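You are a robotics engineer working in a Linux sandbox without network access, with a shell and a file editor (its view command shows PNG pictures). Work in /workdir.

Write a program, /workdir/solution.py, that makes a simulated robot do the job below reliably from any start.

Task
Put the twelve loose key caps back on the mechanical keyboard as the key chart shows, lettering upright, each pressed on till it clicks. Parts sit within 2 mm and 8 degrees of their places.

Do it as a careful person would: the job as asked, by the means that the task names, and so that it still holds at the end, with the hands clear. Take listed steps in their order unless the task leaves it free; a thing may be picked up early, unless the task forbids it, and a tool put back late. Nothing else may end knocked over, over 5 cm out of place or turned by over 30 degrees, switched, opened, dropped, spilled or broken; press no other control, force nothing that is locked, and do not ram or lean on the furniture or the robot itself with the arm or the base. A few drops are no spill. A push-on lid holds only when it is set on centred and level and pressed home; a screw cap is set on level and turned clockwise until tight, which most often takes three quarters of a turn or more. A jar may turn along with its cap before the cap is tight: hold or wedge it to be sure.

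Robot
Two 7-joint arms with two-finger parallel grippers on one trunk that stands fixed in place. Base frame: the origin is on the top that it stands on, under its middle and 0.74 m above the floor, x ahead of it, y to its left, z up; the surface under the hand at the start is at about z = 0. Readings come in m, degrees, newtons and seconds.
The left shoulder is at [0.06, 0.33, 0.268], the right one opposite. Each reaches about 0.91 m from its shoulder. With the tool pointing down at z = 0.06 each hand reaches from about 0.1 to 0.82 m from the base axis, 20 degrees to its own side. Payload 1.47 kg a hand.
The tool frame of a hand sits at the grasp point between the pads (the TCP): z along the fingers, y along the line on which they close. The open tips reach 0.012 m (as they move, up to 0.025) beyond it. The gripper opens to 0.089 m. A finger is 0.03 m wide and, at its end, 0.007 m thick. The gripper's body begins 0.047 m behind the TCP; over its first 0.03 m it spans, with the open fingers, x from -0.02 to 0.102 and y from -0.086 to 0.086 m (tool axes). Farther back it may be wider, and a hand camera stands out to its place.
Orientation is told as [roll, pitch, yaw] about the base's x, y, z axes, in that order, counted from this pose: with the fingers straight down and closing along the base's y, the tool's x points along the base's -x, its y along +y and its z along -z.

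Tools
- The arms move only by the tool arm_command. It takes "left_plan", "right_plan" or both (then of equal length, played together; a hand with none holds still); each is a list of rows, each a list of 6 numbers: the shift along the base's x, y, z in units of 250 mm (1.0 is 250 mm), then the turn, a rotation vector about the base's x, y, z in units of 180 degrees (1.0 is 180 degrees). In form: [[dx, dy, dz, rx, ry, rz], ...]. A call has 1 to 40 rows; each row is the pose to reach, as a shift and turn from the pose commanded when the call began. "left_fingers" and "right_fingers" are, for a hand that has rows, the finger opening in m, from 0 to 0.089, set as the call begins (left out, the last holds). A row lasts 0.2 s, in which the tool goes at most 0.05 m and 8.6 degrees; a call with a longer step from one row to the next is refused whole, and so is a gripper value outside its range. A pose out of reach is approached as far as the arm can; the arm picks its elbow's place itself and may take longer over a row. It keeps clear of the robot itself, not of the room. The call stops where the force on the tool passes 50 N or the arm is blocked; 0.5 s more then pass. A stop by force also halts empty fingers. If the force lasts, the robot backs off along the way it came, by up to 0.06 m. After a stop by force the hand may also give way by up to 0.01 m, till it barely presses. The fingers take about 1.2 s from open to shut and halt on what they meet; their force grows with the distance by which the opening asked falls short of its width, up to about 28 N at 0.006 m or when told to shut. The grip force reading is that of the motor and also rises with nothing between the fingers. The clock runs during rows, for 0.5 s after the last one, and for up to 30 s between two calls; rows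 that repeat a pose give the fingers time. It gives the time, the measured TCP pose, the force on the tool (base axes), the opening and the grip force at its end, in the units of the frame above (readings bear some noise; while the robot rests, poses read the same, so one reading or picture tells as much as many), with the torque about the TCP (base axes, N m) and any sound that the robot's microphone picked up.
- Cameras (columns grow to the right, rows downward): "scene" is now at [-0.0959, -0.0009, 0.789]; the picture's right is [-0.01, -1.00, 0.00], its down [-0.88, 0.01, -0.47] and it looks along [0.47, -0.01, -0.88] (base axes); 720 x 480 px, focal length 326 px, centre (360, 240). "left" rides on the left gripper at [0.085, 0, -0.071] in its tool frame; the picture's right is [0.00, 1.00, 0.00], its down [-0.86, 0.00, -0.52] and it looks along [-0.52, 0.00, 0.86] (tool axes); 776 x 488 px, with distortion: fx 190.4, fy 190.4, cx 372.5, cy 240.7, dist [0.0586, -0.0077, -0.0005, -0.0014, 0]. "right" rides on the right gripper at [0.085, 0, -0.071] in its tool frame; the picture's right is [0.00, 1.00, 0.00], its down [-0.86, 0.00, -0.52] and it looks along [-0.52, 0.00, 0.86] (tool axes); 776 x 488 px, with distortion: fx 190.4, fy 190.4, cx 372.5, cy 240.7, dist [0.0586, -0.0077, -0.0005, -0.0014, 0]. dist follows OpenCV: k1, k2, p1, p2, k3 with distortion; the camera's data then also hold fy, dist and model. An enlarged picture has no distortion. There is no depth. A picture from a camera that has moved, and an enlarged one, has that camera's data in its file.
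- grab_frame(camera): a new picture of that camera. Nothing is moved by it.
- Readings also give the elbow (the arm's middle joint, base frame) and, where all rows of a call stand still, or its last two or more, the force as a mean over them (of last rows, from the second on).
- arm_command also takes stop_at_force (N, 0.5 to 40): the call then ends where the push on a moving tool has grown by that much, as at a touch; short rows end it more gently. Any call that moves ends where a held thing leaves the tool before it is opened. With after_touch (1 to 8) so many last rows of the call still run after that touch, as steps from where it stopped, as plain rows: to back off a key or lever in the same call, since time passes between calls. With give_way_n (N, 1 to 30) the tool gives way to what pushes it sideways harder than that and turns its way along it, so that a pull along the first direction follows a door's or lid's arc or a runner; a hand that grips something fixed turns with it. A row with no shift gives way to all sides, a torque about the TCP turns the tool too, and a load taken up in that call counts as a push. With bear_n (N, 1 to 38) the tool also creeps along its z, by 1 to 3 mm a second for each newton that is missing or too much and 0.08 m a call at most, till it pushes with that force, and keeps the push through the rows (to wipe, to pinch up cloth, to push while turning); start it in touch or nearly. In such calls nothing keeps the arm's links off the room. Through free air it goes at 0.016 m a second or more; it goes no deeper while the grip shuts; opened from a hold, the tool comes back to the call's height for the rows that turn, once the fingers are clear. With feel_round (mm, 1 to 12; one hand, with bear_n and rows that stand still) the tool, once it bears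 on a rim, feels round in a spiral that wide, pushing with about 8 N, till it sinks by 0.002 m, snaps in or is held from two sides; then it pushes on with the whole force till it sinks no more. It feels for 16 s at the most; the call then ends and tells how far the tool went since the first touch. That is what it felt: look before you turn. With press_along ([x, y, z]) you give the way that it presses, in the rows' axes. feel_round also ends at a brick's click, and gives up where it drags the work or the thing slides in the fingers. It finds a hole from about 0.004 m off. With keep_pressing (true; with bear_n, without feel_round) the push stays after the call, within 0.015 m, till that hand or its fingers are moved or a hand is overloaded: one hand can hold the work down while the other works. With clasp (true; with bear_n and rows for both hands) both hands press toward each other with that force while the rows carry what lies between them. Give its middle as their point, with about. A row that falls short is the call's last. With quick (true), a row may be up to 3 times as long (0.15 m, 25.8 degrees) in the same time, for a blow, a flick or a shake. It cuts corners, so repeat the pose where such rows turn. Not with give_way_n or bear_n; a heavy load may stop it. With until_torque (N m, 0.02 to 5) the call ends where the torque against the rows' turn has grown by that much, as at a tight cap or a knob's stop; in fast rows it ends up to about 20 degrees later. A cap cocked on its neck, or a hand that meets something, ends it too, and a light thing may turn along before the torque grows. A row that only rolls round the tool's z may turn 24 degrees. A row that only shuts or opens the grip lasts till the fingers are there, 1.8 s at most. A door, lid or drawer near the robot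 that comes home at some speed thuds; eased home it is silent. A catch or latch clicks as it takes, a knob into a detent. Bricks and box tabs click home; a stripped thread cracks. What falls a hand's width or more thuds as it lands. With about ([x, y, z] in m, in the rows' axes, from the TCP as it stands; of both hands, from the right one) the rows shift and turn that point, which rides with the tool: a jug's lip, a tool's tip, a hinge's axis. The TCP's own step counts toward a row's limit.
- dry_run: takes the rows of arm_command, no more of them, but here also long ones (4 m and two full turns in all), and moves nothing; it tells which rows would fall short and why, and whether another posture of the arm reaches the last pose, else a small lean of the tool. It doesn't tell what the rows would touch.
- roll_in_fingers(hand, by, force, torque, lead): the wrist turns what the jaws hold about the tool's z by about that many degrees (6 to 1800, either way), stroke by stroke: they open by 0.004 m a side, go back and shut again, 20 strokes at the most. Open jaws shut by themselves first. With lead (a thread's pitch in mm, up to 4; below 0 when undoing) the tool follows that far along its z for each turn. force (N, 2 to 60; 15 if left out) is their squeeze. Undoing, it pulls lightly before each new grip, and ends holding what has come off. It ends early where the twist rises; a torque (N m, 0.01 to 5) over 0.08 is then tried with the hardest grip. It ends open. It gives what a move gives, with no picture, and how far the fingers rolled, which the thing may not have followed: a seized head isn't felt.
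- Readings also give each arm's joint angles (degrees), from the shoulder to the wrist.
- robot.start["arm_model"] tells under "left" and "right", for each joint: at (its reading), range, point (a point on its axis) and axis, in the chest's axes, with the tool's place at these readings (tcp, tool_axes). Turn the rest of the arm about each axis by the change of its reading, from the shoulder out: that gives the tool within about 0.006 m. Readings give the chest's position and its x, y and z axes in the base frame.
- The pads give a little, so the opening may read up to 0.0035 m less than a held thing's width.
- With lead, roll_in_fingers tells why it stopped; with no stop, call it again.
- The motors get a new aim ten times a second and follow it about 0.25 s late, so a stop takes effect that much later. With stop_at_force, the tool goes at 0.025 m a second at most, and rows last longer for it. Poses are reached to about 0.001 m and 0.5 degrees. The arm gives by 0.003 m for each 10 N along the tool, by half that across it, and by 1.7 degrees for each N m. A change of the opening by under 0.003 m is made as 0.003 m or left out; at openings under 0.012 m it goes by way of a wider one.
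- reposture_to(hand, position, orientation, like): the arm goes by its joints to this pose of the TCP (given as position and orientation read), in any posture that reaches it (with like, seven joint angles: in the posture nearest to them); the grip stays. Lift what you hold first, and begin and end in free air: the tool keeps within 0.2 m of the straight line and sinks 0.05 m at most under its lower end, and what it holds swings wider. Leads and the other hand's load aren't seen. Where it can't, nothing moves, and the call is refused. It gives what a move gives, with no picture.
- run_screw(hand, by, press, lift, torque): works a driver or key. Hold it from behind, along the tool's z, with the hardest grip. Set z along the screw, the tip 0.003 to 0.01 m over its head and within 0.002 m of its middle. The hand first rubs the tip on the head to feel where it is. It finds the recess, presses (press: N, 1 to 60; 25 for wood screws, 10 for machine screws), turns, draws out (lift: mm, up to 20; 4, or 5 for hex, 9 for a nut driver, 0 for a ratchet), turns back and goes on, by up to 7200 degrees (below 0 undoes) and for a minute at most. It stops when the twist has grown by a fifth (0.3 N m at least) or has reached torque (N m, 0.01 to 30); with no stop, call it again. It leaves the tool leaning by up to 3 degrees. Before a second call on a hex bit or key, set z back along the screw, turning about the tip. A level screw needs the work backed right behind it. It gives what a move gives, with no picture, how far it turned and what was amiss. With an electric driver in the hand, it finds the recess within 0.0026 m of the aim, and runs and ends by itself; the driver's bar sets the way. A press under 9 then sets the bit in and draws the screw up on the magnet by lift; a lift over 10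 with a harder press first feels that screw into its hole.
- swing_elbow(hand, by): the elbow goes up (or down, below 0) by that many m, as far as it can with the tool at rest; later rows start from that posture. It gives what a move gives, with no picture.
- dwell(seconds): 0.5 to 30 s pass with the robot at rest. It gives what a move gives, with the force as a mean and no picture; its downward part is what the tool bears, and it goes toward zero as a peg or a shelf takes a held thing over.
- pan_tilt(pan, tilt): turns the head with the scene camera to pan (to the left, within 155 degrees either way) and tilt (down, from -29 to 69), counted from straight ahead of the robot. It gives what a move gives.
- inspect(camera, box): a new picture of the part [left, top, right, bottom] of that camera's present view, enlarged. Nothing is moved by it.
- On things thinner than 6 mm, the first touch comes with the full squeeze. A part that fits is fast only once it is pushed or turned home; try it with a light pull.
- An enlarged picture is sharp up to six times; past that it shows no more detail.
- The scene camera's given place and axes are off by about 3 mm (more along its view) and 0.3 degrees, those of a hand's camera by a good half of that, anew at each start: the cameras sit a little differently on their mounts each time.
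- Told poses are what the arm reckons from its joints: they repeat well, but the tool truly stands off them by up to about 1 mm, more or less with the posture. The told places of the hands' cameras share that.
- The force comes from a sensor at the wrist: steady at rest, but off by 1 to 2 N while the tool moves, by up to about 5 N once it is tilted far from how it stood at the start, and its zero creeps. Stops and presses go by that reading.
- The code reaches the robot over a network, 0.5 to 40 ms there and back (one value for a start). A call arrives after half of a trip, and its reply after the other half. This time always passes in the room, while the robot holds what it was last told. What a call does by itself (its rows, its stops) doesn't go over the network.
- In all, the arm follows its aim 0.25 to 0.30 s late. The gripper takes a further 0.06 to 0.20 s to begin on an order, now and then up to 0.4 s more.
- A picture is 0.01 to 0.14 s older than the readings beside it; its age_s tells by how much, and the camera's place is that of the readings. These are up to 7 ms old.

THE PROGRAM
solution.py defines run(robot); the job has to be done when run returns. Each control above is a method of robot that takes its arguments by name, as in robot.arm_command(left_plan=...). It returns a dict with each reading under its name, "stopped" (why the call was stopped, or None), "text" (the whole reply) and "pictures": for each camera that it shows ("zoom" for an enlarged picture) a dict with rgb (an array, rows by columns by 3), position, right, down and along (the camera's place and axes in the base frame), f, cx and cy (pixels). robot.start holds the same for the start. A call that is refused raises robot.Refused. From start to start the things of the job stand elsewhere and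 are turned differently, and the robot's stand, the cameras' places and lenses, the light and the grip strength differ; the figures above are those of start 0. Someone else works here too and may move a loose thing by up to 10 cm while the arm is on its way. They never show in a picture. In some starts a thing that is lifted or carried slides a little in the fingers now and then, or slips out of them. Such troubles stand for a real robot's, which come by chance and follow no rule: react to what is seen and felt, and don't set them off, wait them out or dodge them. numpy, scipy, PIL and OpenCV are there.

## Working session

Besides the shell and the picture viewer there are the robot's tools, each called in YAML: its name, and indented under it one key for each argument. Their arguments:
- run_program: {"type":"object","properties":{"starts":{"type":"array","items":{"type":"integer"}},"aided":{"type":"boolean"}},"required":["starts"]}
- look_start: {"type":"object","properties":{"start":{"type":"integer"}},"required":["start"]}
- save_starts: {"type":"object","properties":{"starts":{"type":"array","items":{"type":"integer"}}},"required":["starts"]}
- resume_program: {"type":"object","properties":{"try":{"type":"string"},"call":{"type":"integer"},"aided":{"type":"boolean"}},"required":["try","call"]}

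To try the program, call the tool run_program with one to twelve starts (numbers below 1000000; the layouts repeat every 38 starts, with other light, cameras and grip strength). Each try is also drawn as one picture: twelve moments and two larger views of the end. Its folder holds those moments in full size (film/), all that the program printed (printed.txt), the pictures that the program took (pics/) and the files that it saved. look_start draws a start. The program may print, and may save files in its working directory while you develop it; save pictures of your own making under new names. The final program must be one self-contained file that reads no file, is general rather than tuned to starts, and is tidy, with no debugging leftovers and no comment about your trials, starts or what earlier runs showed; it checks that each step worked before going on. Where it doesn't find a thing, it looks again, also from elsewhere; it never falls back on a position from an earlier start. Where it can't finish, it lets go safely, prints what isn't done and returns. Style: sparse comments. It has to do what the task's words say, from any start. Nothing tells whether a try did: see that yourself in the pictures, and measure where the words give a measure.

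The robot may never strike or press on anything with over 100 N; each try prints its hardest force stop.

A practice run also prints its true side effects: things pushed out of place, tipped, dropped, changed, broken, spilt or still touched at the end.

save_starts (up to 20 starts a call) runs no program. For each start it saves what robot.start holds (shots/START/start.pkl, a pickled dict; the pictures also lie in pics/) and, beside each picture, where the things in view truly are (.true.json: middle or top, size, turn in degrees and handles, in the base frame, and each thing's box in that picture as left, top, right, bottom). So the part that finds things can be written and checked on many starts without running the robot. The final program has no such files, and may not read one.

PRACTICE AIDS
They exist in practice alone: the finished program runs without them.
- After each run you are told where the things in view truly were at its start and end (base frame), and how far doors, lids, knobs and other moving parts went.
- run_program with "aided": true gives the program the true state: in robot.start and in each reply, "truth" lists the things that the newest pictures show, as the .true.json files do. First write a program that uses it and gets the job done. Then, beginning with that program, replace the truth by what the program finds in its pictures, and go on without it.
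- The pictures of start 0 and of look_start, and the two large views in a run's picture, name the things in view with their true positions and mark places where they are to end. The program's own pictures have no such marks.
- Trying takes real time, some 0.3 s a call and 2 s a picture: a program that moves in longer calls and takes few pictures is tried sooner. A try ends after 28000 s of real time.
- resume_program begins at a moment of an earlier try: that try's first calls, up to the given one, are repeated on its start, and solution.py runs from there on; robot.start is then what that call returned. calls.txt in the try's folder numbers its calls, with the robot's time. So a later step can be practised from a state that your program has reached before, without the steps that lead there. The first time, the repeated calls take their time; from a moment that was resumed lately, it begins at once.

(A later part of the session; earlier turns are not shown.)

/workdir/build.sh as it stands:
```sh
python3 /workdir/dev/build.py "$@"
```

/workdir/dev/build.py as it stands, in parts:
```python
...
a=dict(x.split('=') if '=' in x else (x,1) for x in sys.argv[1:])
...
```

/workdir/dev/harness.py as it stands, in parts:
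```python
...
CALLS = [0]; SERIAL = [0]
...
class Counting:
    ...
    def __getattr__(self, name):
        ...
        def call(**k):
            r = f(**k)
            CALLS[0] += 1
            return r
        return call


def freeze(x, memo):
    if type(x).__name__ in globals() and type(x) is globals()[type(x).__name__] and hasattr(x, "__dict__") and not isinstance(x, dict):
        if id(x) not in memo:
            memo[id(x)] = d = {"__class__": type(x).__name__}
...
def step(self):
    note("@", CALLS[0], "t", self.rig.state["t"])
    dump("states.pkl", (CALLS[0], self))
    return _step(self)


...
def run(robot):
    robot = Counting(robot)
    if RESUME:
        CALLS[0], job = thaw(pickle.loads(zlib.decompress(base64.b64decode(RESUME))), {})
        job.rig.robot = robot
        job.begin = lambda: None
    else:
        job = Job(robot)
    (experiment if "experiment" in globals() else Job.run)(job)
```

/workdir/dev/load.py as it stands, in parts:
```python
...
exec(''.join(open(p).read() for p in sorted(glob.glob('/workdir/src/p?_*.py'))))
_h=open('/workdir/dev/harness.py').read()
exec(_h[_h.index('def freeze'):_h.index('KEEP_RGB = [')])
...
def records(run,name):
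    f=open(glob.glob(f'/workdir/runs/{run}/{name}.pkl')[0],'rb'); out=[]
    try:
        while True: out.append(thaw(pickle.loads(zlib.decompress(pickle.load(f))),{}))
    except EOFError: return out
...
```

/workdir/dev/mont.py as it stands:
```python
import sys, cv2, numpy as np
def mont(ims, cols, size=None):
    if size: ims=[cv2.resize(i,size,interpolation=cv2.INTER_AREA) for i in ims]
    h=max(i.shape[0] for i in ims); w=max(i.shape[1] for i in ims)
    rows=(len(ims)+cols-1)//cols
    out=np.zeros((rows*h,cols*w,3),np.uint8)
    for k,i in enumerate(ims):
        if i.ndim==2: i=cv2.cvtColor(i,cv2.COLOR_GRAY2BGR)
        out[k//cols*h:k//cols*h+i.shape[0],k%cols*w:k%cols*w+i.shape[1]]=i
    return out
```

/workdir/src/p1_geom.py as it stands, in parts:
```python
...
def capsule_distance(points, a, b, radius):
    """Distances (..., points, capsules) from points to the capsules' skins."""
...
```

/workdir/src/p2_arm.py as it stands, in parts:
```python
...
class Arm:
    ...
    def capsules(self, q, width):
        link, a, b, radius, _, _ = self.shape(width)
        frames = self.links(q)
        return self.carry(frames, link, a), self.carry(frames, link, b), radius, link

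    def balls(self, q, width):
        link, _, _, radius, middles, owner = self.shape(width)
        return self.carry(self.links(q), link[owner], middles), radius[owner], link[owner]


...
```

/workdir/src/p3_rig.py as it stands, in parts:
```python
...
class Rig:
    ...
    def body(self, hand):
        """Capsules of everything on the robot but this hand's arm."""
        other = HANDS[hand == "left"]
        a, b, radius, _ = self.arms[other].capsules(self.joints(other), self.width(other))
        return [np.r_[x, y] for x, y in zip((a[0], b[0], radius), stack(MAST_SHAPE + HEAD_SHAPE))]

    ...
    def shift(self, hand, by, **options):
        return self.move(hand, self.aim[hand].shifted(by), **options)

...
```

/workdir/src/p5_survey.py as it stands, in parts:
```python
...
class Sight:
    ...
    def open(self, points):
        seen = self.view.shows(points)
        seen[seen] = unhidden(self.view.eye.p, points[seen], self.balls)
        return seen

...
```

View /tmp/a.png

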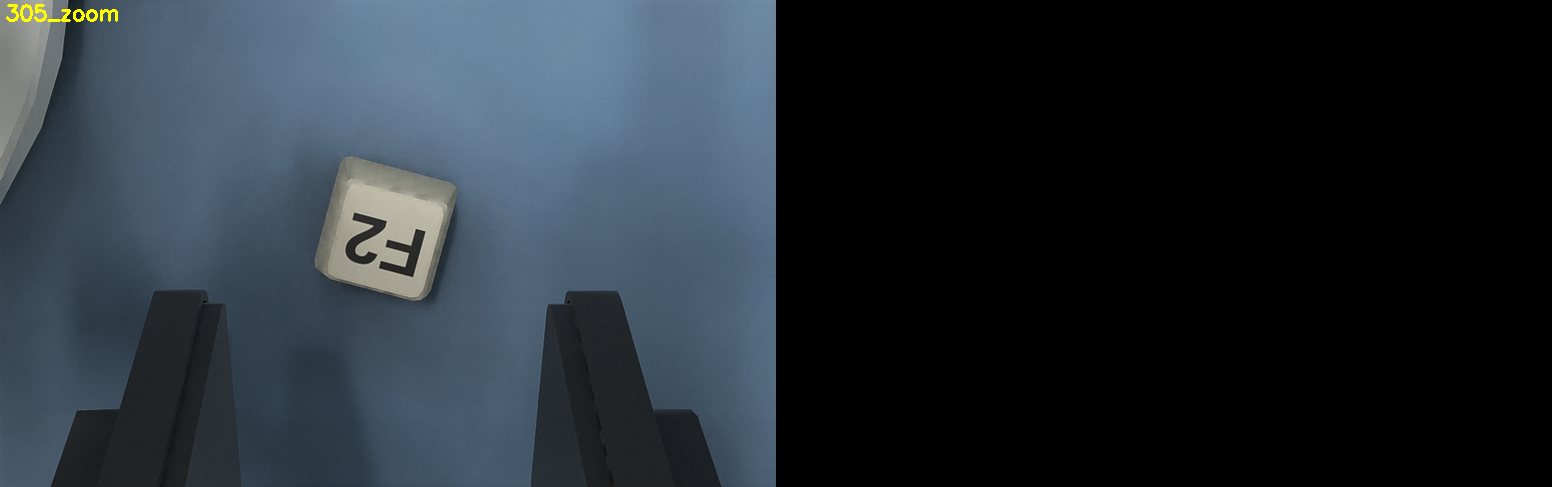

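```bash
cd /workdir && python3 - <<'EOF'
p='dev/harness.py'
s=open(p).read()
s=s.replace('''            CALLS[0] += 1
            return r
''','''            CALLS[0] += 1
            if name in ("arm_command", "reposture_to"):
                h = k.get("hand") or ("left" if "left_plan" in k else "right")
                with open("moves.txt", "a") as log:
                    print(CALLS[0], r["t"], name[:3], h[0], (np.array(k[h + "_plan"][-1][:3]) * 250).round(1) if name == "arm_command" else "", "at", np.array(r[h + "_position"]),
                          np.array(r[h + "_orientation"]), "F", np.array(r[h + "_force"]), "w", r[h + "_width"], np.round(r[h + "_joint angles"]).astype(int), r.get("heard") or "", (r["stopped"] or "")[:200], file=log)
            return r
''')
open(p,'w').write(s)
EOF
cat > dev/x1.py <<'EOF'
def experiment(job):
    try: job.step()
    except Trouble as e: print(e)
EOF
sh build.sh exp=x1.py resume=019_start5:265
```

```text
1617 lines
```

resume_program:
  try: "019_start5"
  call: 265
  aided: true

```text
start 5: the program crashed; ended at 287 s after 0 calls; force stops 0; side effects: none; picture: runs/021_start5/film.png
truly, at the start (base frame, m): key cap middle [0.168, 0.29, 0.006], turned 165.0 degrees; key cap middle [0.263, -0.256, 0.006], turned -90.0 degrees; key cap middle [0.02, -0.227, 0.006], turned 100.0 degrees; key cap middle [0.031, -0.087, 0.006], turned -98.0 degrees; key cap middle [0.403, 0.301, 0.006], turned 43.0 degrees; key cap middle [0.322, -0.04, 0.006], turned -109.0 degrees; key cap middle [-0.009, 0.245, 0.006], turned 7.0 degrees; key cap middle [0.04, 0.255, 0.006], turned 96.0 degrees; key cap middle [0.329, 0.157, 0.006], turned 169.0 degrees; key cap middle [0.143, -0.282, 0.006], turned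 -145.0 degrees; key cap middle [0.28, -0.115, 0.006], turned -141.0 degrees; key chart middle [0.44, 0.042, 0.089], turned -88.0 degrees; mechanical keyboard middle [0.18, 0.05, 0.018], turned -90.0 degrees; colour ink cartridge middle [0.221, 0.749, 0.11], turned -90.0 degrees; inkjet printer middle [0.24, 0.76, 0.063], turned -90.0 degrees
truly, at the end (base frame, m): key cap middle [0.235, 0.176, 0.03], turned -90.0 degrees; key cap middle [0.168, 0.29, 0.006], turned 165.0 degrees; key cap middle [0.263, -0.256, 0.006], turned -90.0 degrees; key cap middle [0.02, -0.227, 0.006], turned 100.0 degrees; key cap middle [0.031, -0.087, 0.006], turned -98.0 degrees; key cap middle [0.235, 0.071, 0.03], turned -90.0 degrees; key cap middle [0.235, 0.052, 0.03], turned -90.0 degrees; key cap middle [-0.009, 0.245, 0.006], turned 7.0 degrees; key cap middle [0.04, 0.255, 0.006], turned 96.0 degrees; key cap middle [0.235, -0.014, 0.03], turned -91.0 degrees; key cap middle [0.235, -0.034, 0.03], turned -90.0 degrees; key cap middle [0.235, -0.053, 0.03], turned -90.0 degrees; mechanical keyboard middle [0.18, 0.05, 0.018], turned -90.0 degrees; key chart middle [0.44, 0.042, 0.089], turned -88.0 degrees
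Traceback (most recent call last):
  File "solution.py", line 1612, in run
    (experiment if "experiment" in globals() else Job.run)(job)
    ~~~~~~~~~~~~~~~~~~~~~~~~~~~~~~~~~~~~~~~~~~~~~~~~~~~~~~^^^^^
  File "solution.py", line 1616, in experiment
    try: job.step()
         ~~~~~~~~^^
  File "solution.py", line 1582, in step
    dump("states.pkl", (CALLS[0], self))
    ~~~~^^^^^^^^^^^^^^^^^^^^^^^^^^^^^^^^
  File "solution.py", line 1560, in dump
    pickle.dump(zlib.compress(pickle.dumps(freeze(x, {})), 1), f)
                              ~~~~~~~~~~~~^^^^^^^^^^^^^^^
AttributeError: Can't get local object 'run.<locals>.<lambda>'
```

```bash
cd /workdir && cat runs/021_start5/moves.txt | sed 's/  */ /g' | cut -c1-330
```

```text
cat: runs/021_start5/moves.txt: No such file or directory
```

```bash
cd /workdir && sed -i 's/        job.begin = lambda: None/        Job.begin = lambda self: None/' dev/harness.py; sh build.sh exp=x1.py resume=019_start5:265
```

```text
1617 lines
```

resume_program:
  try: "019_start5"
  call: 265
  aided: true

```text
start 5: the program ran to its end; ended at 304 s after 15 calls; force stops 0; side effects: none; picture: runs/022_start5/film.png
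truly, at the start (base frame, m): key cap middle [0.168, 0.29, 0.006], turned 165.0 degrees; key cap middle [0.263, -0.256, 0.006], turned -90.0 degrees; key cap middle [0.02, -0.227, 0.006], turned 100.0 degrees; key cap middle [0.031, -0.087, 0.006], turned -98.0 degrees; key cap middle [0.403, 0.301, 0.006], turned 43.0 degrees; key cap middle [0.322, -0.04, 0.006], turned -109.0 degrees; key cap middle [-0.009, 0.245, 0.006], turned 7.0 degrees; key cap middle [0.04, 0.255, 0.006], turned 96.0 degrees; key cap middle [0.329, 0.157, 0.006], turned 169.0 degrees; key cap middle [0.143, -0.282, 0.006], turned -145.0 degrees; key cap middle [0.28, -0.115, 0.006], turned -141.0 degrees; key chart middle [0.44, 0.042, 0.089], turned -88.0 degrees; mechanical keyboard middle [0.18, 0.05, 0.018], turned -90.0 degrees; colour ink cartridge middle [0.221, 0.749, 0.11], turned -90.0 degrees; inkjet printer middle [0.24, 0.76, 0.063], turned -90.0 degrees
truly, at the end (base frame, m): key cap middle [0.235, 0.176, 0.03], turned -90.0 degrees; key cap middle [0.168, 0.29, 0.006], turned 165.0 degrees; key cap middle [0.263, -0.256, 0.006], turned -90.0 degrees; key cap middle [0.02, -0.227, 0.006], turned 100.0 degrees; key cap middle [0.031, -0.087, 0.006], turned -98.0 degrees; key cap middle [0.235, 0.071, 0.03], turned -90.0 degrees; key cap middle [0.235, 0.052, 0.03], turned -90.0 degrees; key cap middle [-0.009, 0.245, 0.006], turned 7.0 degrees; key cap middle [0.04, 0.255, 0.006], turned 96.0 degrees; key cap middle [0.235, -0.014, 0.03], turned -91.0 degrees; key cap middle [0.235, -0.034, 0.03], turned -90.0 degrees; key cap middle [0.235, -0.053, 0.03], turned -90.0 degrees; mechanical keyboard middle [0.18, 0.05, 0.018], turned -90.0 degrees; key chart middle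 [0.44, 0.042, 0.089], turned -88.0 degrees
F2 is not between the fingers
```

```bash
cd /workdir && cat runs/022_start5/moves.txt | sed 's/  */ /g' | cut -c1-330
```

```text
266 288.8 arm l [0. 0. 0.] at [0.2347 0.0765 0.0937] [ -0.1 0.2 -90.1] F [ 0.1 0.4 -0.3] w 0.0336 [ 28 -20 30 159 15 40 134] 
267 291.1 rep l at [0.335 0.0278 0.1283] [ 25.5 -23.8 -95.7] F [-0.1 0.1 -0.3] w 0.0336 [ 26 -10 38 155 89 -5 64] 
268 293.3 rep l at [0.1632 0.2193 0.0971] [ 5.3 21.4 -88.1] F [0.2 0.4 0.2] w 0.0336 [ 29 0 42 151 165 -49 -6] 
269 294.1 rep l at [0.1687 0.2686 0.0669] [ 0.1 23.8 -90. ] F [-0.1 0.3 0.4] w 0.0336 [ 25 4 37 157 160 -43 -10] 
271 295.5 arm l [ -0.9 11.9 -25.6] at [0.168 0.2797 0.0439] [ 0. 23.9 -90. ] F [0. 0.5 0.5] w 0.0336 [ 20 10 43 159 153 -39 -1] 
272 296.5 arm l [ 0.1 0.7 -1.9] at [0.168 0.2797 0.0441] [ 0.1 23.9 -90. ] F [0.1 0.4 0.4] w 0.0336 [ 20 9 43 159 153 -39 -1] 
273 297.4 arm l [ 0.1 0.7 -2.1] at [0.168 0.2797 0.0441] [ 0.1 23.9 -90. ] F [0.2 0.5 0.5] w 0.0336 [ 20 9 43 159 153 -39 -1] 
274 298.4 arm l [ 0.1 0.7 -2.1] at [0.168 0.2797 0.0441] [ 0.1 23.9 -90. ] F [0.1 0.5 0.3] w 0.0336 [ 20 9 43 159 153 -39 -1] 
275 299.3 arm l [ 0. 4.9 -11. ] at [0.168 0.2797 0.0441] [ 0.1 23.9 -90. ] F [0.1 0.4 0.3] w 0.0336 [ 20 9 43 159 153 -39 -1] 
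276 300.1 arm l [ 0.1 5.6 -13.1] at [0.168 0.2797 0.0441] [ 0.1 23.8 -90. ] F [0.1 0.5 0.4] w 0.0336 [ 20 9 43 159 153 -39 -1] 
277 300.8 arm l [ 0.1 5.6 -13.1] at [0.168 0.2797 0.0441] [ 0.1 23.9 -90. ] F [0.1 0.5 0.6] w 0.0336 [ 20 9 43 159 153 -39 -1] 
278 301.6 arm l [ 0.1 5.6 -13.1] at [0.168 0.2797 0.0441] [ 0.1 23.9 -90. ] F [0.2 0.4 0.4] w 0.0336 [ 20 9 43 159 153 -39 -1] 
279 303.7 arm l [0. 0. 0.] at [0.168 0.2797 0.0441] [ 0.1 23.9 -90. ] F [0.1 0.4 0.3] w 0.0 [ 20 9 43 159 153 -39 -1] 
```

```bash
cd /workdir && cat > dev/r2.py <<'EOF'
exec(open('/workdir/dev/load.py').read())
def pairs(job,h,q,w):
    arm=job.rig.arms[h]; m,r,l=arm.balls(q,w); m=m[0]; a,b,t,part=arm.capsules(q,w); out=[]
    D=capsule_distance(m,a[0],b[0],t)-r[:,None]
    for i in range(8):
        for j in range(i-1):
            out.append((round(float(D[l==i][:,part==j].min()),3),i,j))
    F=capsule_distance(m,*job.rig.body(h))-r[:,None]
    for i in range(2,8): out.append((round(float(F[l==i].min()),3),i,'fixed'))
    return [o for o in sorted(out,key=lambda o:o[0]) if o[2]=='fixed' or o[1]-o[2]>2][:5]
if __name__=='__main__':
    job=[s for s in records('019_start5','states') if s[0]==265][0][1]
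    print('blocked',pairs(job,'left',np.array([20,9,43,159,153,-39,-1.]),.034))
    print('before',pairs(job,'left',np.array([25,4,37,157,160,-43,-10.]),.034))
    print('ok',pairs(job,'right',np.array([70,-33,0,176,0,37,61.]),.03))
    print('ok',pairs(job,'right',np.array([6,53,45,128,151,-75,33.]),.03))
    print('ok',pairs(job,'right',np.array([49,-3,17,151,-156,-27,-75.]),.03))
    print('ok',pairs(job,'left',np.array([36,30.5,-48.5,142.8,8.6,81.5,157.9]),.03))
EOF
python3 dev/r2.py; cat > dev/x1.py <<'EOF'
def experiment(job):
    try: job.step()
    except Trouble as e: print(e)
    r=job.rig.robot.dry_run(left_plan=[[0,.02,-.05,0,0,0]]); print(r['text'][:900])
    job.rig.shift('left',np.array([0,.005,-.012])); print([l for l in job.rig.state['text'].split('\n') if not l.startswith(('left_','right_','chest'))])
EOF
sh build.sh exp=x1.py resume=019_start5:265
```

```text
blocked [(0.032, 7, 0), (0.076, 6, 0), (0.08, 6, 1), (0.08, 7, 1), (0.093, 7, 2)]
before [(0.036, 7, 0), (0.064, 7, 1), (0.077, 7, 2), (0.081, 6, 1), (0.082, 6, 0)]
ok [(0.057, 5, 2), (0.06, 7, 'fixed'), (0.067, 6, 1), (0.072, 5, 1), (0.089, 4, 1)]
ok [(0.016, 5, 'fixed'), (0.053, 6, 'fixed'), (0.063, 7, 0), (0.083, 7, 4), (0.09, 7, 2)]
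ok [(0.049, 7, 'fixed'), (0.065, 5, 'fixed'), (0.079, 6, 'fixed'), (0.112, 6, 1), (0.112, 6, 2)]
ok [(0.059, 7, 0), (0.079, 7, 2), (0.104, 5, 2), (0.109, 7, 1), (0.155, 3, 0)]
1619 lines
```

resume_program:
  try: "019_start5"
  call: 265
  aided: true

```text
start 5: the program ran to its end; ended at 304 s after 17 calls; force stops 0; side effects: key cap is still touched; picture: runs/023_start5/film.png
truly, at the start (base frame, m): key cap middle [0.168, 0.29, 0.006], turned 165.0 degrees; key cap middle [0.263, -0.256, 0.006], turned -90.0 degrees; key cap middle [0.02, -0.227, 0.006], turned 100.0 degrees; key cap middle [0.031, -0.087, 0.006], turned -98.0 degrees; key cap middle [0.403, 0.301, 0.006], turned 43.0 degrees; key cap middle [0.322, -0.04, 0.006], turned -109.0 degrees; key cap middle [-0.009, 0.245, 0.006], turned 7.0 degrees; key cap middle [0.04, 0.255, 0.006], turned 96.0 degrees; key cap middle [0.329, 0.157, 0.006], turned 169.0 degrees; key cap middle [0.143, -0.282, 0.006], turned -145.0 degrees; key cap middle [0.28, -0.115, 0.006], turned -141.0 degrees; key chart middle [0.44, 0.042, 0.089], turned -88.0 degrees; mechanical keyboard middle [0.18, 0.05, 0.018], turned -90.0 degrees; colour ink cartridge middle [0.221, 0.749, 0.11], turned -90.0 degrees; inkjet printer middle [0.24, 0.76, 0.063], turned -90.0 degrees
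truly, at the end (base frame, m): key cap middle [0.235, 0.176, 0.03], turned -90.0 degrees; key cap middle [0.168, 0.29, 0.006], turned 165.0 degrees; key cap middle [0.263, -0.256, 0.006], turned -90.0 degrees; key cap middle [0.02, -0.227, 0.006], turned 100.0 degrees; key cap middle [0.031, -0.087, 0.006], turned -98.0 degrees; key cap middle [0.235, 0.071, 0.03], turned -90.0 degrees; key cap middle [0.235, 0.052, 0.03], turned -90.0 degrees; key cap middle [-0.009, 0.245, 0.006], turned 7.0 degrees; key cap middle [0.04, 0.255, 0.006], turned 96.0 degrees; key cap middle [0.235, -0.014, 0.03], turned -91.0 degrees; key cap middle [0.235, -0.034, 0.03], turned -90.0 degrees; key cap middle [0.235, -0.053, 0.03], turned -90.0 degrees; mechanical keyboard middle [0.18, 0.05, 0.018], turned -90.0 degrees; key chart middle [0.44, 0.042, 0.089], turned -88.0 degrees
F2 is not between the fingers
left hand would fall short: row 1 (row 1: the arm would meet the robot's body; short by 0.007 m and 0.0 degrees; no clear posture reaches the last pose from here; it does with the tool turned by [0.0, 14.0, 6.0] degrees about the base axes)
['t: 304.4', "left hand out of reach, approached as far as the arm can: row 1 (row 1: the arm would meet the robot's body; short by 0.007 m and 0.0 degrees)", "left joints allow a turn about the tool's z of: [0.0, 0.0]", 'head pan, tilt: [0.0, 61.9]']
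```

```bash
cd /workdir; ls; wc -l src/* dev/*; cat build.sh; cat src/p1_geom.py src/p2_arm.py
```

```text
build.sh
dev
pics
runs
shots
solution.py
src
start0
      98 src/p1_geom.py
     326 src/p2_arm.py
     161 src/p3_rig.py
     141 src/p4_legend.py
     152 src/p5_survey.py
      80 src/p6_close.py
      96 src/p7_plan.py
     439 src/p8_job.py
    8707 dev/a.png
      20 dev/at.py
      24 dev/body0.py
      23 dev/build.py
      12 dev/c1.py
      26 dev/e1.py
      16 dev/e2.py
      17 dev/e3.py
      34 dev/e4.py
      26 dev/e5.py
      29 dev/e6.py
      15 dev/e7.py
      11 dev/f1.py
      12 dev/f2.py
       5 dev/f3.py
      53 dev/g1.py
      22 dev/g2.py
      15 dev/g3.py
       8 dev/g4.py
       7 dev/h1.py
     119 dev/harness.py
    4617 dev/ink.pkl
      18 dev/k0.py
      37 dev/kin0.py
     543 dev/lay.png
      27 dev/lay.py
      31 dev/load.py
   16084 dev/m0.png
   15702 dev/m1.png
   14601 dev/m2.png
   14525 dev/m3.png
      10 dev/mk.py
      10 dev/mont.py
      37 dev/ov.py
      17 dev/ov2.py
      10 dev/r1.py
      18 dev/r2.py
      48 dev/reach.py
      25 dev/s1.py
      37 dev/truthlib.py
       5 dev/x1.py
      49 dev/xlib.py
   77145 total
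python3 /workdir/dev/build.py "$@"
"""Puts the twelve loose F-row key caps back on the keyboard."""
import functools
import itertools
from collections import Counter
from dataclasses import dataclass

import cv2
import numpy as np
from scipy import ndimage
from scipy.optimize import least_squares
from scipy.sparse.csgraph import dijkstra
from scipy.spatial.transform import Rotation

HANDS = ("left", "right")
UP = np.array([0.0, 0.0, 1.0])
TOOL_DOWN = np.diag([-1.0, 1.0, -1.0])
TIP = 0.025  # fingertips beyond the TCP at a cap's width

# Cap axes: x along the lettering, y toward its top, z up, origin in the middle of the rim.
NUMBERS = range(1, 13)
CAP_WIDTH, CAP_HEIGHT = 0.0181, 0.0116
GRIP_HEIGHT = 0.0055  # fingertips above the rim

# Keyboard axes: x along the rows, y toward the F row, origin under its middle.
PITCH = 0.01905
CASE = np.array([0.362, 0.144, 0.019])
KEY_TOP, SEAT_Z, SLIDER_Z = 0.036, 0.0242, 0.025
ROW_Y = 0.0541
SLOT_X = (np.array([2.5, 3.5, 4.5, 5.5, 7, 8, 9, 10, 11.5, 12.5, 13.5, 14.5]) - 9.125) * PITCH
CHART = np.array([0.42, 0.143, 0.179])


class Trouble(Exception):
    """A step did not work out."""


def turn(axis, degrees):
    return Rotation.from_euler(axis, degrees, degrees=True).as_matrix()


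def rotvec(R):
    return Rotation.from_matrix(R).as_rotvec(degrees=True)


def angle(R):
    return np.degrees(np.arccos(np.clip((np.trace(R, axis1=-2, axis2=-1) - 1) / 2, -1, 1)))


def wrap(degrees):
    return (degrees + 180) % 360 - 180


def norm(v):
    return np.linalg.norm(v, axis=-1)


@dataclass(eq=False)
class Pose:
    p: np.ndarray
    R: np.ndarray

    @staticmethod
    def flat(x, y, yaw, z=0.0):
        return Pose(np.array([x, y, z], float), turn("z", yaw))

    def __mul__(self, other):
        return Pose(self.p + self.R @ other.p, self.R @ other.R)

    def inverse(self):
        return Pose(-self.R.T @ self.p, self.R.T)

    def world(self, points):
        return np.asarray(points) @ self.R.T + self.p

    def local(self, points):
        return (np.asarray(points) - self.p) @ self.R

    def shifted(self, by):
        return Pose(self.p + by, self.R)

    @property
    def yaw(self):
        return np.degrees(np.arctan2(self.R[1, 0], self.R[0, 0]))


def box_distance(points, low, high):
    d = np.maximum(np.asarray(low) - points, points - np.asarray(high))
    return norm(np.maximum(d, 0)) + np.minimum(d.max(-1), 0)


def capsule_distance(points, a, b, radius):
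    """Distances (..., points, capsules) from points to the capsules' skins."""
    d = b - a
    length2 = np.maximum((d * d).sum(-1), 1e-9)[..., None, :]
    along = points @ np.swapaxes(d, -1, -2) - (a * d).sum(-1)[..., None, :]
    t = np.clip(along / length2, 0, 1)
    far2 = (points ** 2).sum(-1)[..., None] - 2 * points @ np.swapaxes(a, -1, -2) + (a * a).sum(-1)[..., None, :]
    return np.sqrt(np.maximum(far2 + t * (t * length2 - 2 * along), 0)) - radius


# ---------------------------------------------------------------- the robot's body

# Capsules (link, end, end, radius), from the shoulder, with the arm stretched upward.
ARM_SHAPE = [
    (0, (0, 0, -0.25), (0, 0, -0.06), 0.047),
    (0, (0, 0, -0.285), (0, 0, -0.285), 0.068),
    (0, (-0.085, -0.015, -0.243), (-0.085, 0.015, -0.243), 0.014),
    (0, (-0.06, -0.015, -0.243), (-0.06, 0.015, -0.243), 0.016),
    (1, (0, -0.012, 0), (0, 0.03, 0), 0.05),
    (2, (0, 0.092, -0.008), (0, 0.092, 0.115), 0.042),
    (2, (0, 0.06, 0.115), (0, 0, 0.115), 0.046),
    (2, (0, 0, 0.115), (0, 0, 0.19), 0.044),
    (3, (0, 0, 0.19), (0.03, 0.03, 0.285), 0.042),
    (3, (0.0525, 0.025, 0.293), (0.0525, -0.04, 0.293), 0.046),
    (4, (0.0525, -0.082, 0.293), (-0.025, -0.082, 0.355), 0.038),
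    (4, (-0.025, -0.06, 0.355), (-0.025, 0, 0.355), 0.042),
    (4, (-0.025, 0, 0.355), (-0.025, 0, 0.48), 0.042),
    (5, (-0.025, 0, 0.48), (-0.025, -0.01, 0.52), 0.04),
    (5, (-0.025, -0.035, 0.53), (-0.025, -0.052, 0.635), 0.031),
    (6, (-0.025, 0.008, 0.635), (-0.102, 0.008, 0.635), 0.043),
    (6, (-0.04, 0, 0.65), (-0.101, 0, 0.69), 0.036),
    (6, (-0.101, 0, 0.64), (-0.101, 0, 0.715), 0.038),
]
MAST_SHAPE = [
    ((0, 0, 0), (0, 0, 0.01), 0.055),
    ((0, 0, 0.04), (0, 0, 0.07), 0.04),
    ((-0.08, -0.013, 0.098), (0.06, -0.013, 0.098), 0.016),
    ((-0.08, 0.013, 0.098), (0.06, 0.013, 0.098), 0.016),
    ((-0.005, 0, 0.11), (-0.135, 0, 0.76), 0.022),
]
HEAD_SHAPE = [((-0.13, -0.04, 0.81), (-0.13, 0.04, 0.81), 0.07)]


def gripper_shape(width):
    """Capsules (end, end, radius) in the tool's axes."""
    half = width / 2
    tip = TIP - 0.055 + np.sqrt(0.055 ** 2 - (half - 0.009) ** 2)
    shape = [
        ((0.005, -0.028, -0.07), (0.005, 0.028, -0.07), 0.025),
        ((0.002, -0.022, -0.098), (0.002, 0.022, -0.098), 0.03),
        ((0, -0.012, -0.127), (0, 0.012, -0.127), 0.036),
        ((-0.011, -0.04, -0.055), (-0.011, 0.04, -0.055), 0.01),
        ((0.021, -0.04, -0.055), (0.021, 0.04, -0.055), 0.01),
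        ((0, -0.045, -0.165), (0, -0.045, -0.165), 0.012),
        ((0.092, 0, -0.082), (0.092, 0, -0.082), 0.022),
        ((0.04, 0, -0.12), (0.075, 0, -0.098), 0.009),
    ]
    for s in (-1, 1):
        knuckle = (0, s * (0.05 + 0.33 * width), -0.045)
        for x, y, z, r in ((0.0125, 0.0035, 0.0035, 0.0035), (0.01, 0.007, 0.018, 0.007),
                           (0.01, 0.007, 0.031, 0.007), (0.008, 0.009, 0.046, 0.01)):
            shape.append(((-x, s * (half + y), tip - z), (x, s * (half + y), tip - z), r))
        shape += [((0, s * (half + 0.02), tip - 0.052), knuckle, 0.007),
                  (knuckle, (0, s * 0.05, -0.066), 0.007),
                  ((-0.045, s * 0.007, -0.091), (-0.045, s * 0.007, -0.107), 0.014)]
    return shape


def stack(shape):
    return [np.array(column, float) for column in zip(*shape)]


def balls_along(a, b, radius):
    """Fills capsules with balls; gives their middles and the capsule of each."""
    counts = np.ceil(norm(b - a) / np.maximum(radius, 0.009)).astype(int) + 1
    return (np.concatenate([np.linspace(*ends) for ends in zip(a, b, counts)]),
            np.repeat(np.arange(len(a)), counts))


class Arm:
    """Kinematics and shape of one arm; joint angles are in degrees, one row per posture."""

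    def __init__(self, model, chest):
        points, axes = np.array(model["point"], float), np.array(model["axis"], float)
        axes /= norm(axes)[:, None]
        tool = Pose(np.array(model["tcp"], float), np.array(model["tool_axes"], float).T)
        for j, at in enumerate(model["at"]):
            R = Rotation.from_rotvec(-at * axes[j], degrees=True).as_matrix()
            back = Pose(points[j] - R @ points[j], R)
            points[j + 1:], axes[j + 1:], tool = back.world(points[j + 1:]), axes[j + 1:] @ R.T, back * tool
        self.points, self.axes = points + chest, axes
        self.tool0 = Pose(tool.p + chest, Rotation.from_matrix(tool.R).as_matrix())
        self.shoulder = self.points[0]
        self.skew = np.array([np.cross(np.eye(3), axis) for axis in axes])
        self.sign = np.where(axes[:, 2] < -0.5, -1.0, 1.0)
        self.low, self.high = np.array(model["range"], float).T
        self.shapes = {}

    def links(self, q):
        q = np.radians(np.atleast_2d(q))[:, :, None, None]
        steps = np.eye(3) + np.sin(q) * self.skew + (1 - np.cos(q)) * (self.skew @ self.skew)
        R, t = np.empty((len(q), 8, 3, 3)), np.zeros((len(q), 8, 3))
        R[:, 0] = np.eye(3)
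        for j in range(7):
            R[:, j + 1] = R[:, j] @ steps[:, j]
            t[:, j + 1] = t[:, j] + (R[:, j] - R[:, j + 1]) @ self.points[j]
        return R, t

    def tools(self, q):
        R, t = self.links(q)
        return R[:, 7] @ self.tool0.p + t[:, 7], R[:, 7] @ self.tool0.R

    def tool(self, q):
        p, R = self.tools(q)
        return Pose(p[0], R[0])

    def solve(self, p, R, q, steps=16):
        """Damped least squares from the postures q; gives the results and which of them are there."""
        q = np.array(np.atleast_2d(q), float)
        for _ in range(steps):
            turns, t = self.links(q)
            at, axes_now = turns[:, 7] @ self.tool0.p + t[:, 7], turns[:, 7] @ self.tool0.R
            error = np.hstack([p - at, 0.15 * np.cross(axes_now, R, axis=-2).sum(-1)])
            axes = (turns[:, :7] @ self.axes[..., None])[..., 0]
            pivots = (turns[:, :7] @ self.points[..., None])[..., 0] + t[:, :7]
            J = np.concatenate([np.cross(axes, at[:, None] - pivots), 0.3 * axes], 2)
            J[(q <= self.low + 2) | (q >= self.high - 2)] *= 0.05
            step = np.degrees(J @ np.linalg.solve(J.swapaxes(1, 2) @ J + 1e-4 * np.eye(6), error[..., None]))[..., 0]
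            step *= 25 / np.maximum(np.abs(step).max(1, keepdims=True), 25)
            q = np.clip(q + step, self.low + 2, self.high - 2)
        return q, (norm(error) < 5e-4) & (angle(axes_now.swapaxes(1, 2) @ R) < 1)

    def postures(self, poses, swivels=(0, -30, 30), wrists=(1,)):
        """Postures for these tool poses, with the index of the pose that each reaches."""
        index, swivel, wrist = np.array(list(itertools.product(range(len(poses)), swivels, wrists))).T
        p, R = np.array([x.p for x in poses])[index], np.array([x.R for x in poses])[index]
        reach = p - 0.25 * R[:, :, 2] - self.shoulder
        radius = norm(reach[:, :2])
        q = np.zeros((len(p), 7))
        q[:, 0] = wrap(np.degrees(np.arctan2(reach[:, 1], reach[:, 0])) - swivel)
        q[:, 1] = np.interp(radius, [0.2, 0.5, 0.75], [-25, 20, 60])
        q[:, 2] = swivel
        q[:, 3] = np.interp(radius, [0.2, 0.5, 0.75], [175, 120, 50])
        rest = self.links(q * self.sign)[0][:, 4].swapaxes(1, 2) @ R @ self.tool0.R.T
        q[:, 4] = np.degrees(np.arctan2(wrist * rest[:, 1, 2], wrist * rest[:, 0, 2]))
        q[:, 5] = wrist * np.degrees(np.arccos(np.clip(rest[:, 2, 2], -1, 1)))
        q[:, 6] = np.degrees(np.arctan2(wrist * rest[:, 2, 1], -wrist * rest[:, 2, 0]))
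        q, there = self.solve(p, R, np.clip(q * self.sign, self.low + 3, self.high - 3))
        return q[there], index[there]

    def legs(self, start, goal):
        """Splits a joint move until the tool keeps near a straight line in each part."""
        path = self.tools(np.linspace(start, goal, 11))[0]
        sag = min(path[0, 2], path[-1, 2]) - path[:, 2].min()
        if norm(path - np.linspace(path[0], path[-1], 11)).max() < 0.12 and sag < 0.03:
            return [goal]
        return self.legs(start, (start + goal) / 2) + self.legs((start + goal) / 2, goal)

    def shape(self, width):
        key = round(width, 3)
        if key not in self.shapes:
            link, a, b, radius = stack(ARM_SHAPE)
            hand_a, hand_b, hand_radius = stack(gripper_shape(key))
            link = np.r_[link, [7] * len(hand_a)].astype(int)
            a = np.r_[a + self.shoulder, self.tool0.world(hand_a)]
            b = np.r_[b + self.shoulder, self.tool0.world(hand_b)]
            radius = np.r_[radius, hand_radius]
            self.shapes[key] = link, a, b, radius, *balls_along(a, b, radius)
        return self.shapes[key]

    @staticmethod
    def carry(frames, link, points):
        R, t = frames
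        return np.concatenate([points[link == j] @ R[:, j].swapaxes(1, 2) + t[:, j, None] for j in range(8)], 1)

    def capsules(self, q, width):
        link, a, b, radius, _, _ = self.shape(width)
        frames = self.links(q)
        return self.carry(frames, link, a), self.carry(frames, link, b), radius, link

    def balls(self, q, width):
        link, _, _, radius, middles, owner = self.shape(width)
        return self.carry(self.links(q), link[owner], middles), radius[owner], link[owner]


class Room:
    """What stands on and round the desk."""

    CELL = 0.005
    CORNER = np.array([-0.25, -1.15])
    GRID = (230, 460)
    CLUTTER_HEIGHT = 0.32

    def __init__(self):
        self.desk = self.keyboard = self.chart = self.clutter = None

    def cells(self):
        i, j = np.indices(self.GRID)
        return np.dstack([i * self.CELL + self.CORNER[0], j * self.CELL + self.CORNER[1], np.zeros(self.GRID)])

    def index(self, points):
        ij = np.rint((points[..., :2] - self.CORNER) / self.CELL).astype(int)
        return np.clip(ij[..., 0], 0, self.GRID[0] - 1), np.clip(ij[..., 1], 0, self.GRID[1] - 1)

    def to_keyboard(self, points):
        local = self.keyboard.local(points)
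        half = CASE / 2
        return np.minimum(box_distance(local, [-half[0], -half[1], -1], [half[0], half[1], CASE[2]]),
                          box_distance(local, [-0.174, -0.064, 0], [0.174, 0.064, KEY_TOP]))

    def to_chart(self, points):
        x, y, z = np.moveaxis(np.abs(self.chart.local(points)), -1, 0)
        half, height = CHART[1] / 2, CHART[2]
        face = (y * height + (z - height) * half) / np.hypot(half, height)
        d = np.stack([x - CHART[0] / 2, np.maximum(face, z - height)], -1)
        return norm(np.maximum(d, 0)) + np.minimum(d.max(-1), 0)

    def to_things(self, points):
        d = np.full(points.shape[:-1], 1.0)
        if self.keyboard is not None:
            d = np.minimum(d, self.to_keyboard(points))
        if self.chart is not None:
            d = np.minimum(d, self.to_chart(points) - 0.003)
        return d

    def to_walls(self, points):
        (_, right), (back, left) = self.desk
        return np.minimum(back - points[..., 0], np.minimum(points[..., 1] - right, left - points[..., 1]))

    def on_desk(self, points, margin=0.012):
        inside = (self.to_walls(points) > margin) & (points[..., 0] > self.desk[0, 0] + margin)
        return inside & (self.to_clutter(points) > margin)

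    def to_clutter(self, points):
        if self.clutter is None:
            return np.full(points.shape[:-1], 1.0)
        return np.hypot(self.clutter[self.index(points)], np.maximum(points[..., 2] - self.CLUTTER_HEIGHT, 0))


class Space:
    """Clearances of one arm's postures from the room and from the rest of the robot."""

    def __init__(self, arm, room, width, fixed, caps=(), laden=False):
        self.arm, self.room, self.width, self.fixed, self.laden = arm, room, width, fixed, laden
        self.caps = np.reshape(caps, (-1, 3))
        self.rng = np.random.default_rng(0)

    def from_room(self, middles, radius, link):
        """Room left by the balls; the fingers may come closer to things than the arm may."""
        finger = (radius < 0.0075)
        spare = np.where(link < 7, 0.015, np.where(finger, 0.0, 0.003))
        d = np.minimum(self.room.to_things(middles) - spare, self.room.to_walls(middles) - 0.005)
        d = np.minimum(d, np.where(link > 2, self.room.to_clutter(middles) - 0.005, 1))
        d = np.minimum(d, middles[..., 2] + np.where(finger, 0.008, -spare))
        low = middles[..., 2] - radius < 0.05
        if len(self.caps) and low.any():
            d[low] = np.minimum(d[low], norm(middles[low][:, None] - self.caps).min(1) - 0.012)
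        return (d - radius).min(-1)

    def gripper(self, poses):
        """Clearances (room, robot) of the bare gripper at these poses."""
        a, b, radius = stack(gripper_shape(self.width) + [((0, 0, -0.16), (0, 0, -0.24), 0.038)])
        middles, owner = balls_along(a, b, radius)
        middles, radius = np.array([pose.world(middles) for pose in poses]), radius[owner]
        a, b, thick, link = self.arm.capsules(np.zeros(7), self.width)
        base = [np.r_[own[link == 0], rest] for own, rest in zip((a[0], b[0], thick), self.fixed)]
        return (self.from_room(middles, radius, np.full(len(radius), 7)),
                (capsule_distance(middles, *base).min(2) - radius).min(1))

    def clearances(self, q):
        """Clearances (room, robot) of these postures."""
        middles, radius, link = self.arm.balls(q, self.width)
        middles, radius, link = middles[:, link > 1], radius[link > 1], link[link > 1]
        room = self.from_room(middles, radius, link)
        if self.laden:
            p, R = self.arm.tools(q)
            room = np.minimum(room, self.from_room((p + TIP * R[:, :, 2])[:, None], np.array([0.011]), np.array([7])))
        robot = (capsule_distance(middles, *self.fixed).min(2) - radius).min(1)
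        a, b, thick, part = self.arm.capsules(q, self.width)
        for moving, met in ((link > 4, part < 3), (link == 7, (part == 3) | (part == 4))):
            d = capsule_distance(middles[:, moving], a[:, met], b[:, met], thick[met]).min(2)
            robot = np.minimum(robot, (d - radius[moving]).min(1))
        return room, robot

    def route(self, start, goal):
        """Postures that lead from start to goal in straight, clear joint moves."""
        wanted = np.array([0.018, 0.03])[:, None]
        ends = np.array([start, goal])
        tight = np.minimum(np.array(self.clearances(ends)) - 0.002, wanted)
        end_tools = self.arm.tools(ends)[0]

        def clear(q):
            off = norm(self.arm.tools(q)[0][:, None] - end_tools) + 0.001 * np.abs(q[:, None] - ends).max(2)
            needed = np.minimum((tight[:, None] + 0.1 * np.maximum(off - 0.02, 0)).min(2), wanted)
            return (np.array(self.clearances(q)) >= needed).all(0)

        def joined(a, b):
            line = np.linspace(a, b, int(np.ceil(np.abs(b - a) @ [.4, .4, .25, .25, .1, .1, .1] / 1.2)) + 2)
            return clear(line[::5]).all() and clear(line).all()

        if joined(start, goal):
            return [goal]
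        nodes, known = ends, {}
        for scatter in (12, 25, 45):
            fresh = self.samples(ends, scatter)
            nodes = np.r_[nodes, fresh[clear(fresh)]]
            cost = norm((nodes[:, None] - nodes) * [1.5, 1.5, 1, 1, 0.7, 0.7, 0.4]) + 20
            for (i, j), good in known.items():
                cost[i, j] = cost[j, i] = cost[i, j] if good else np.inf
            for _ in range(150):
                lengths, before = dijkstra(cost, indices=0, return_predecessors=True)
                if np.isinf(lengths[1]):
                    break
                path = [1]
                while path[-1]:
                    path.append(before[path[-1]])
                for i, j in zip(path, path[1:]):
                    if (i, j) not in known:
                        known[i, j] = known[j, i] = joined(nodes[i], nodes[j])
                    if not known[i, j]:
                        cost[i, j] = cost[j, i] = np.inf
                        break
                else:
                    return list(nodes[path[-2::-1]])
        return None

    def samples(self, ends, scatter):
        rng = self.rng
        between = ends[0] + np.clip(rng.uniform(-0.2, 1.2, (90, 1)), 0, 1) * (ends[1] - ends[0])
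        p, R = self.arm.tools(between[:50])
        p += rng.normal(0, scatter / 500, p.shape) + UP * rng.uniform(0, scatter / 100, (len(p), 1))
        raised = self.arm.solve(p, R, between[:50], 8)[0]
        loose = between[50:] + rng.normal(0, scatter, (40, 7)) - [0, scatter / 2, 0, scatter, 0, 0, 0]
        return np.clip(np.r_[raised, loose], self.arm.low + 4, self.arm.high - 4)
```

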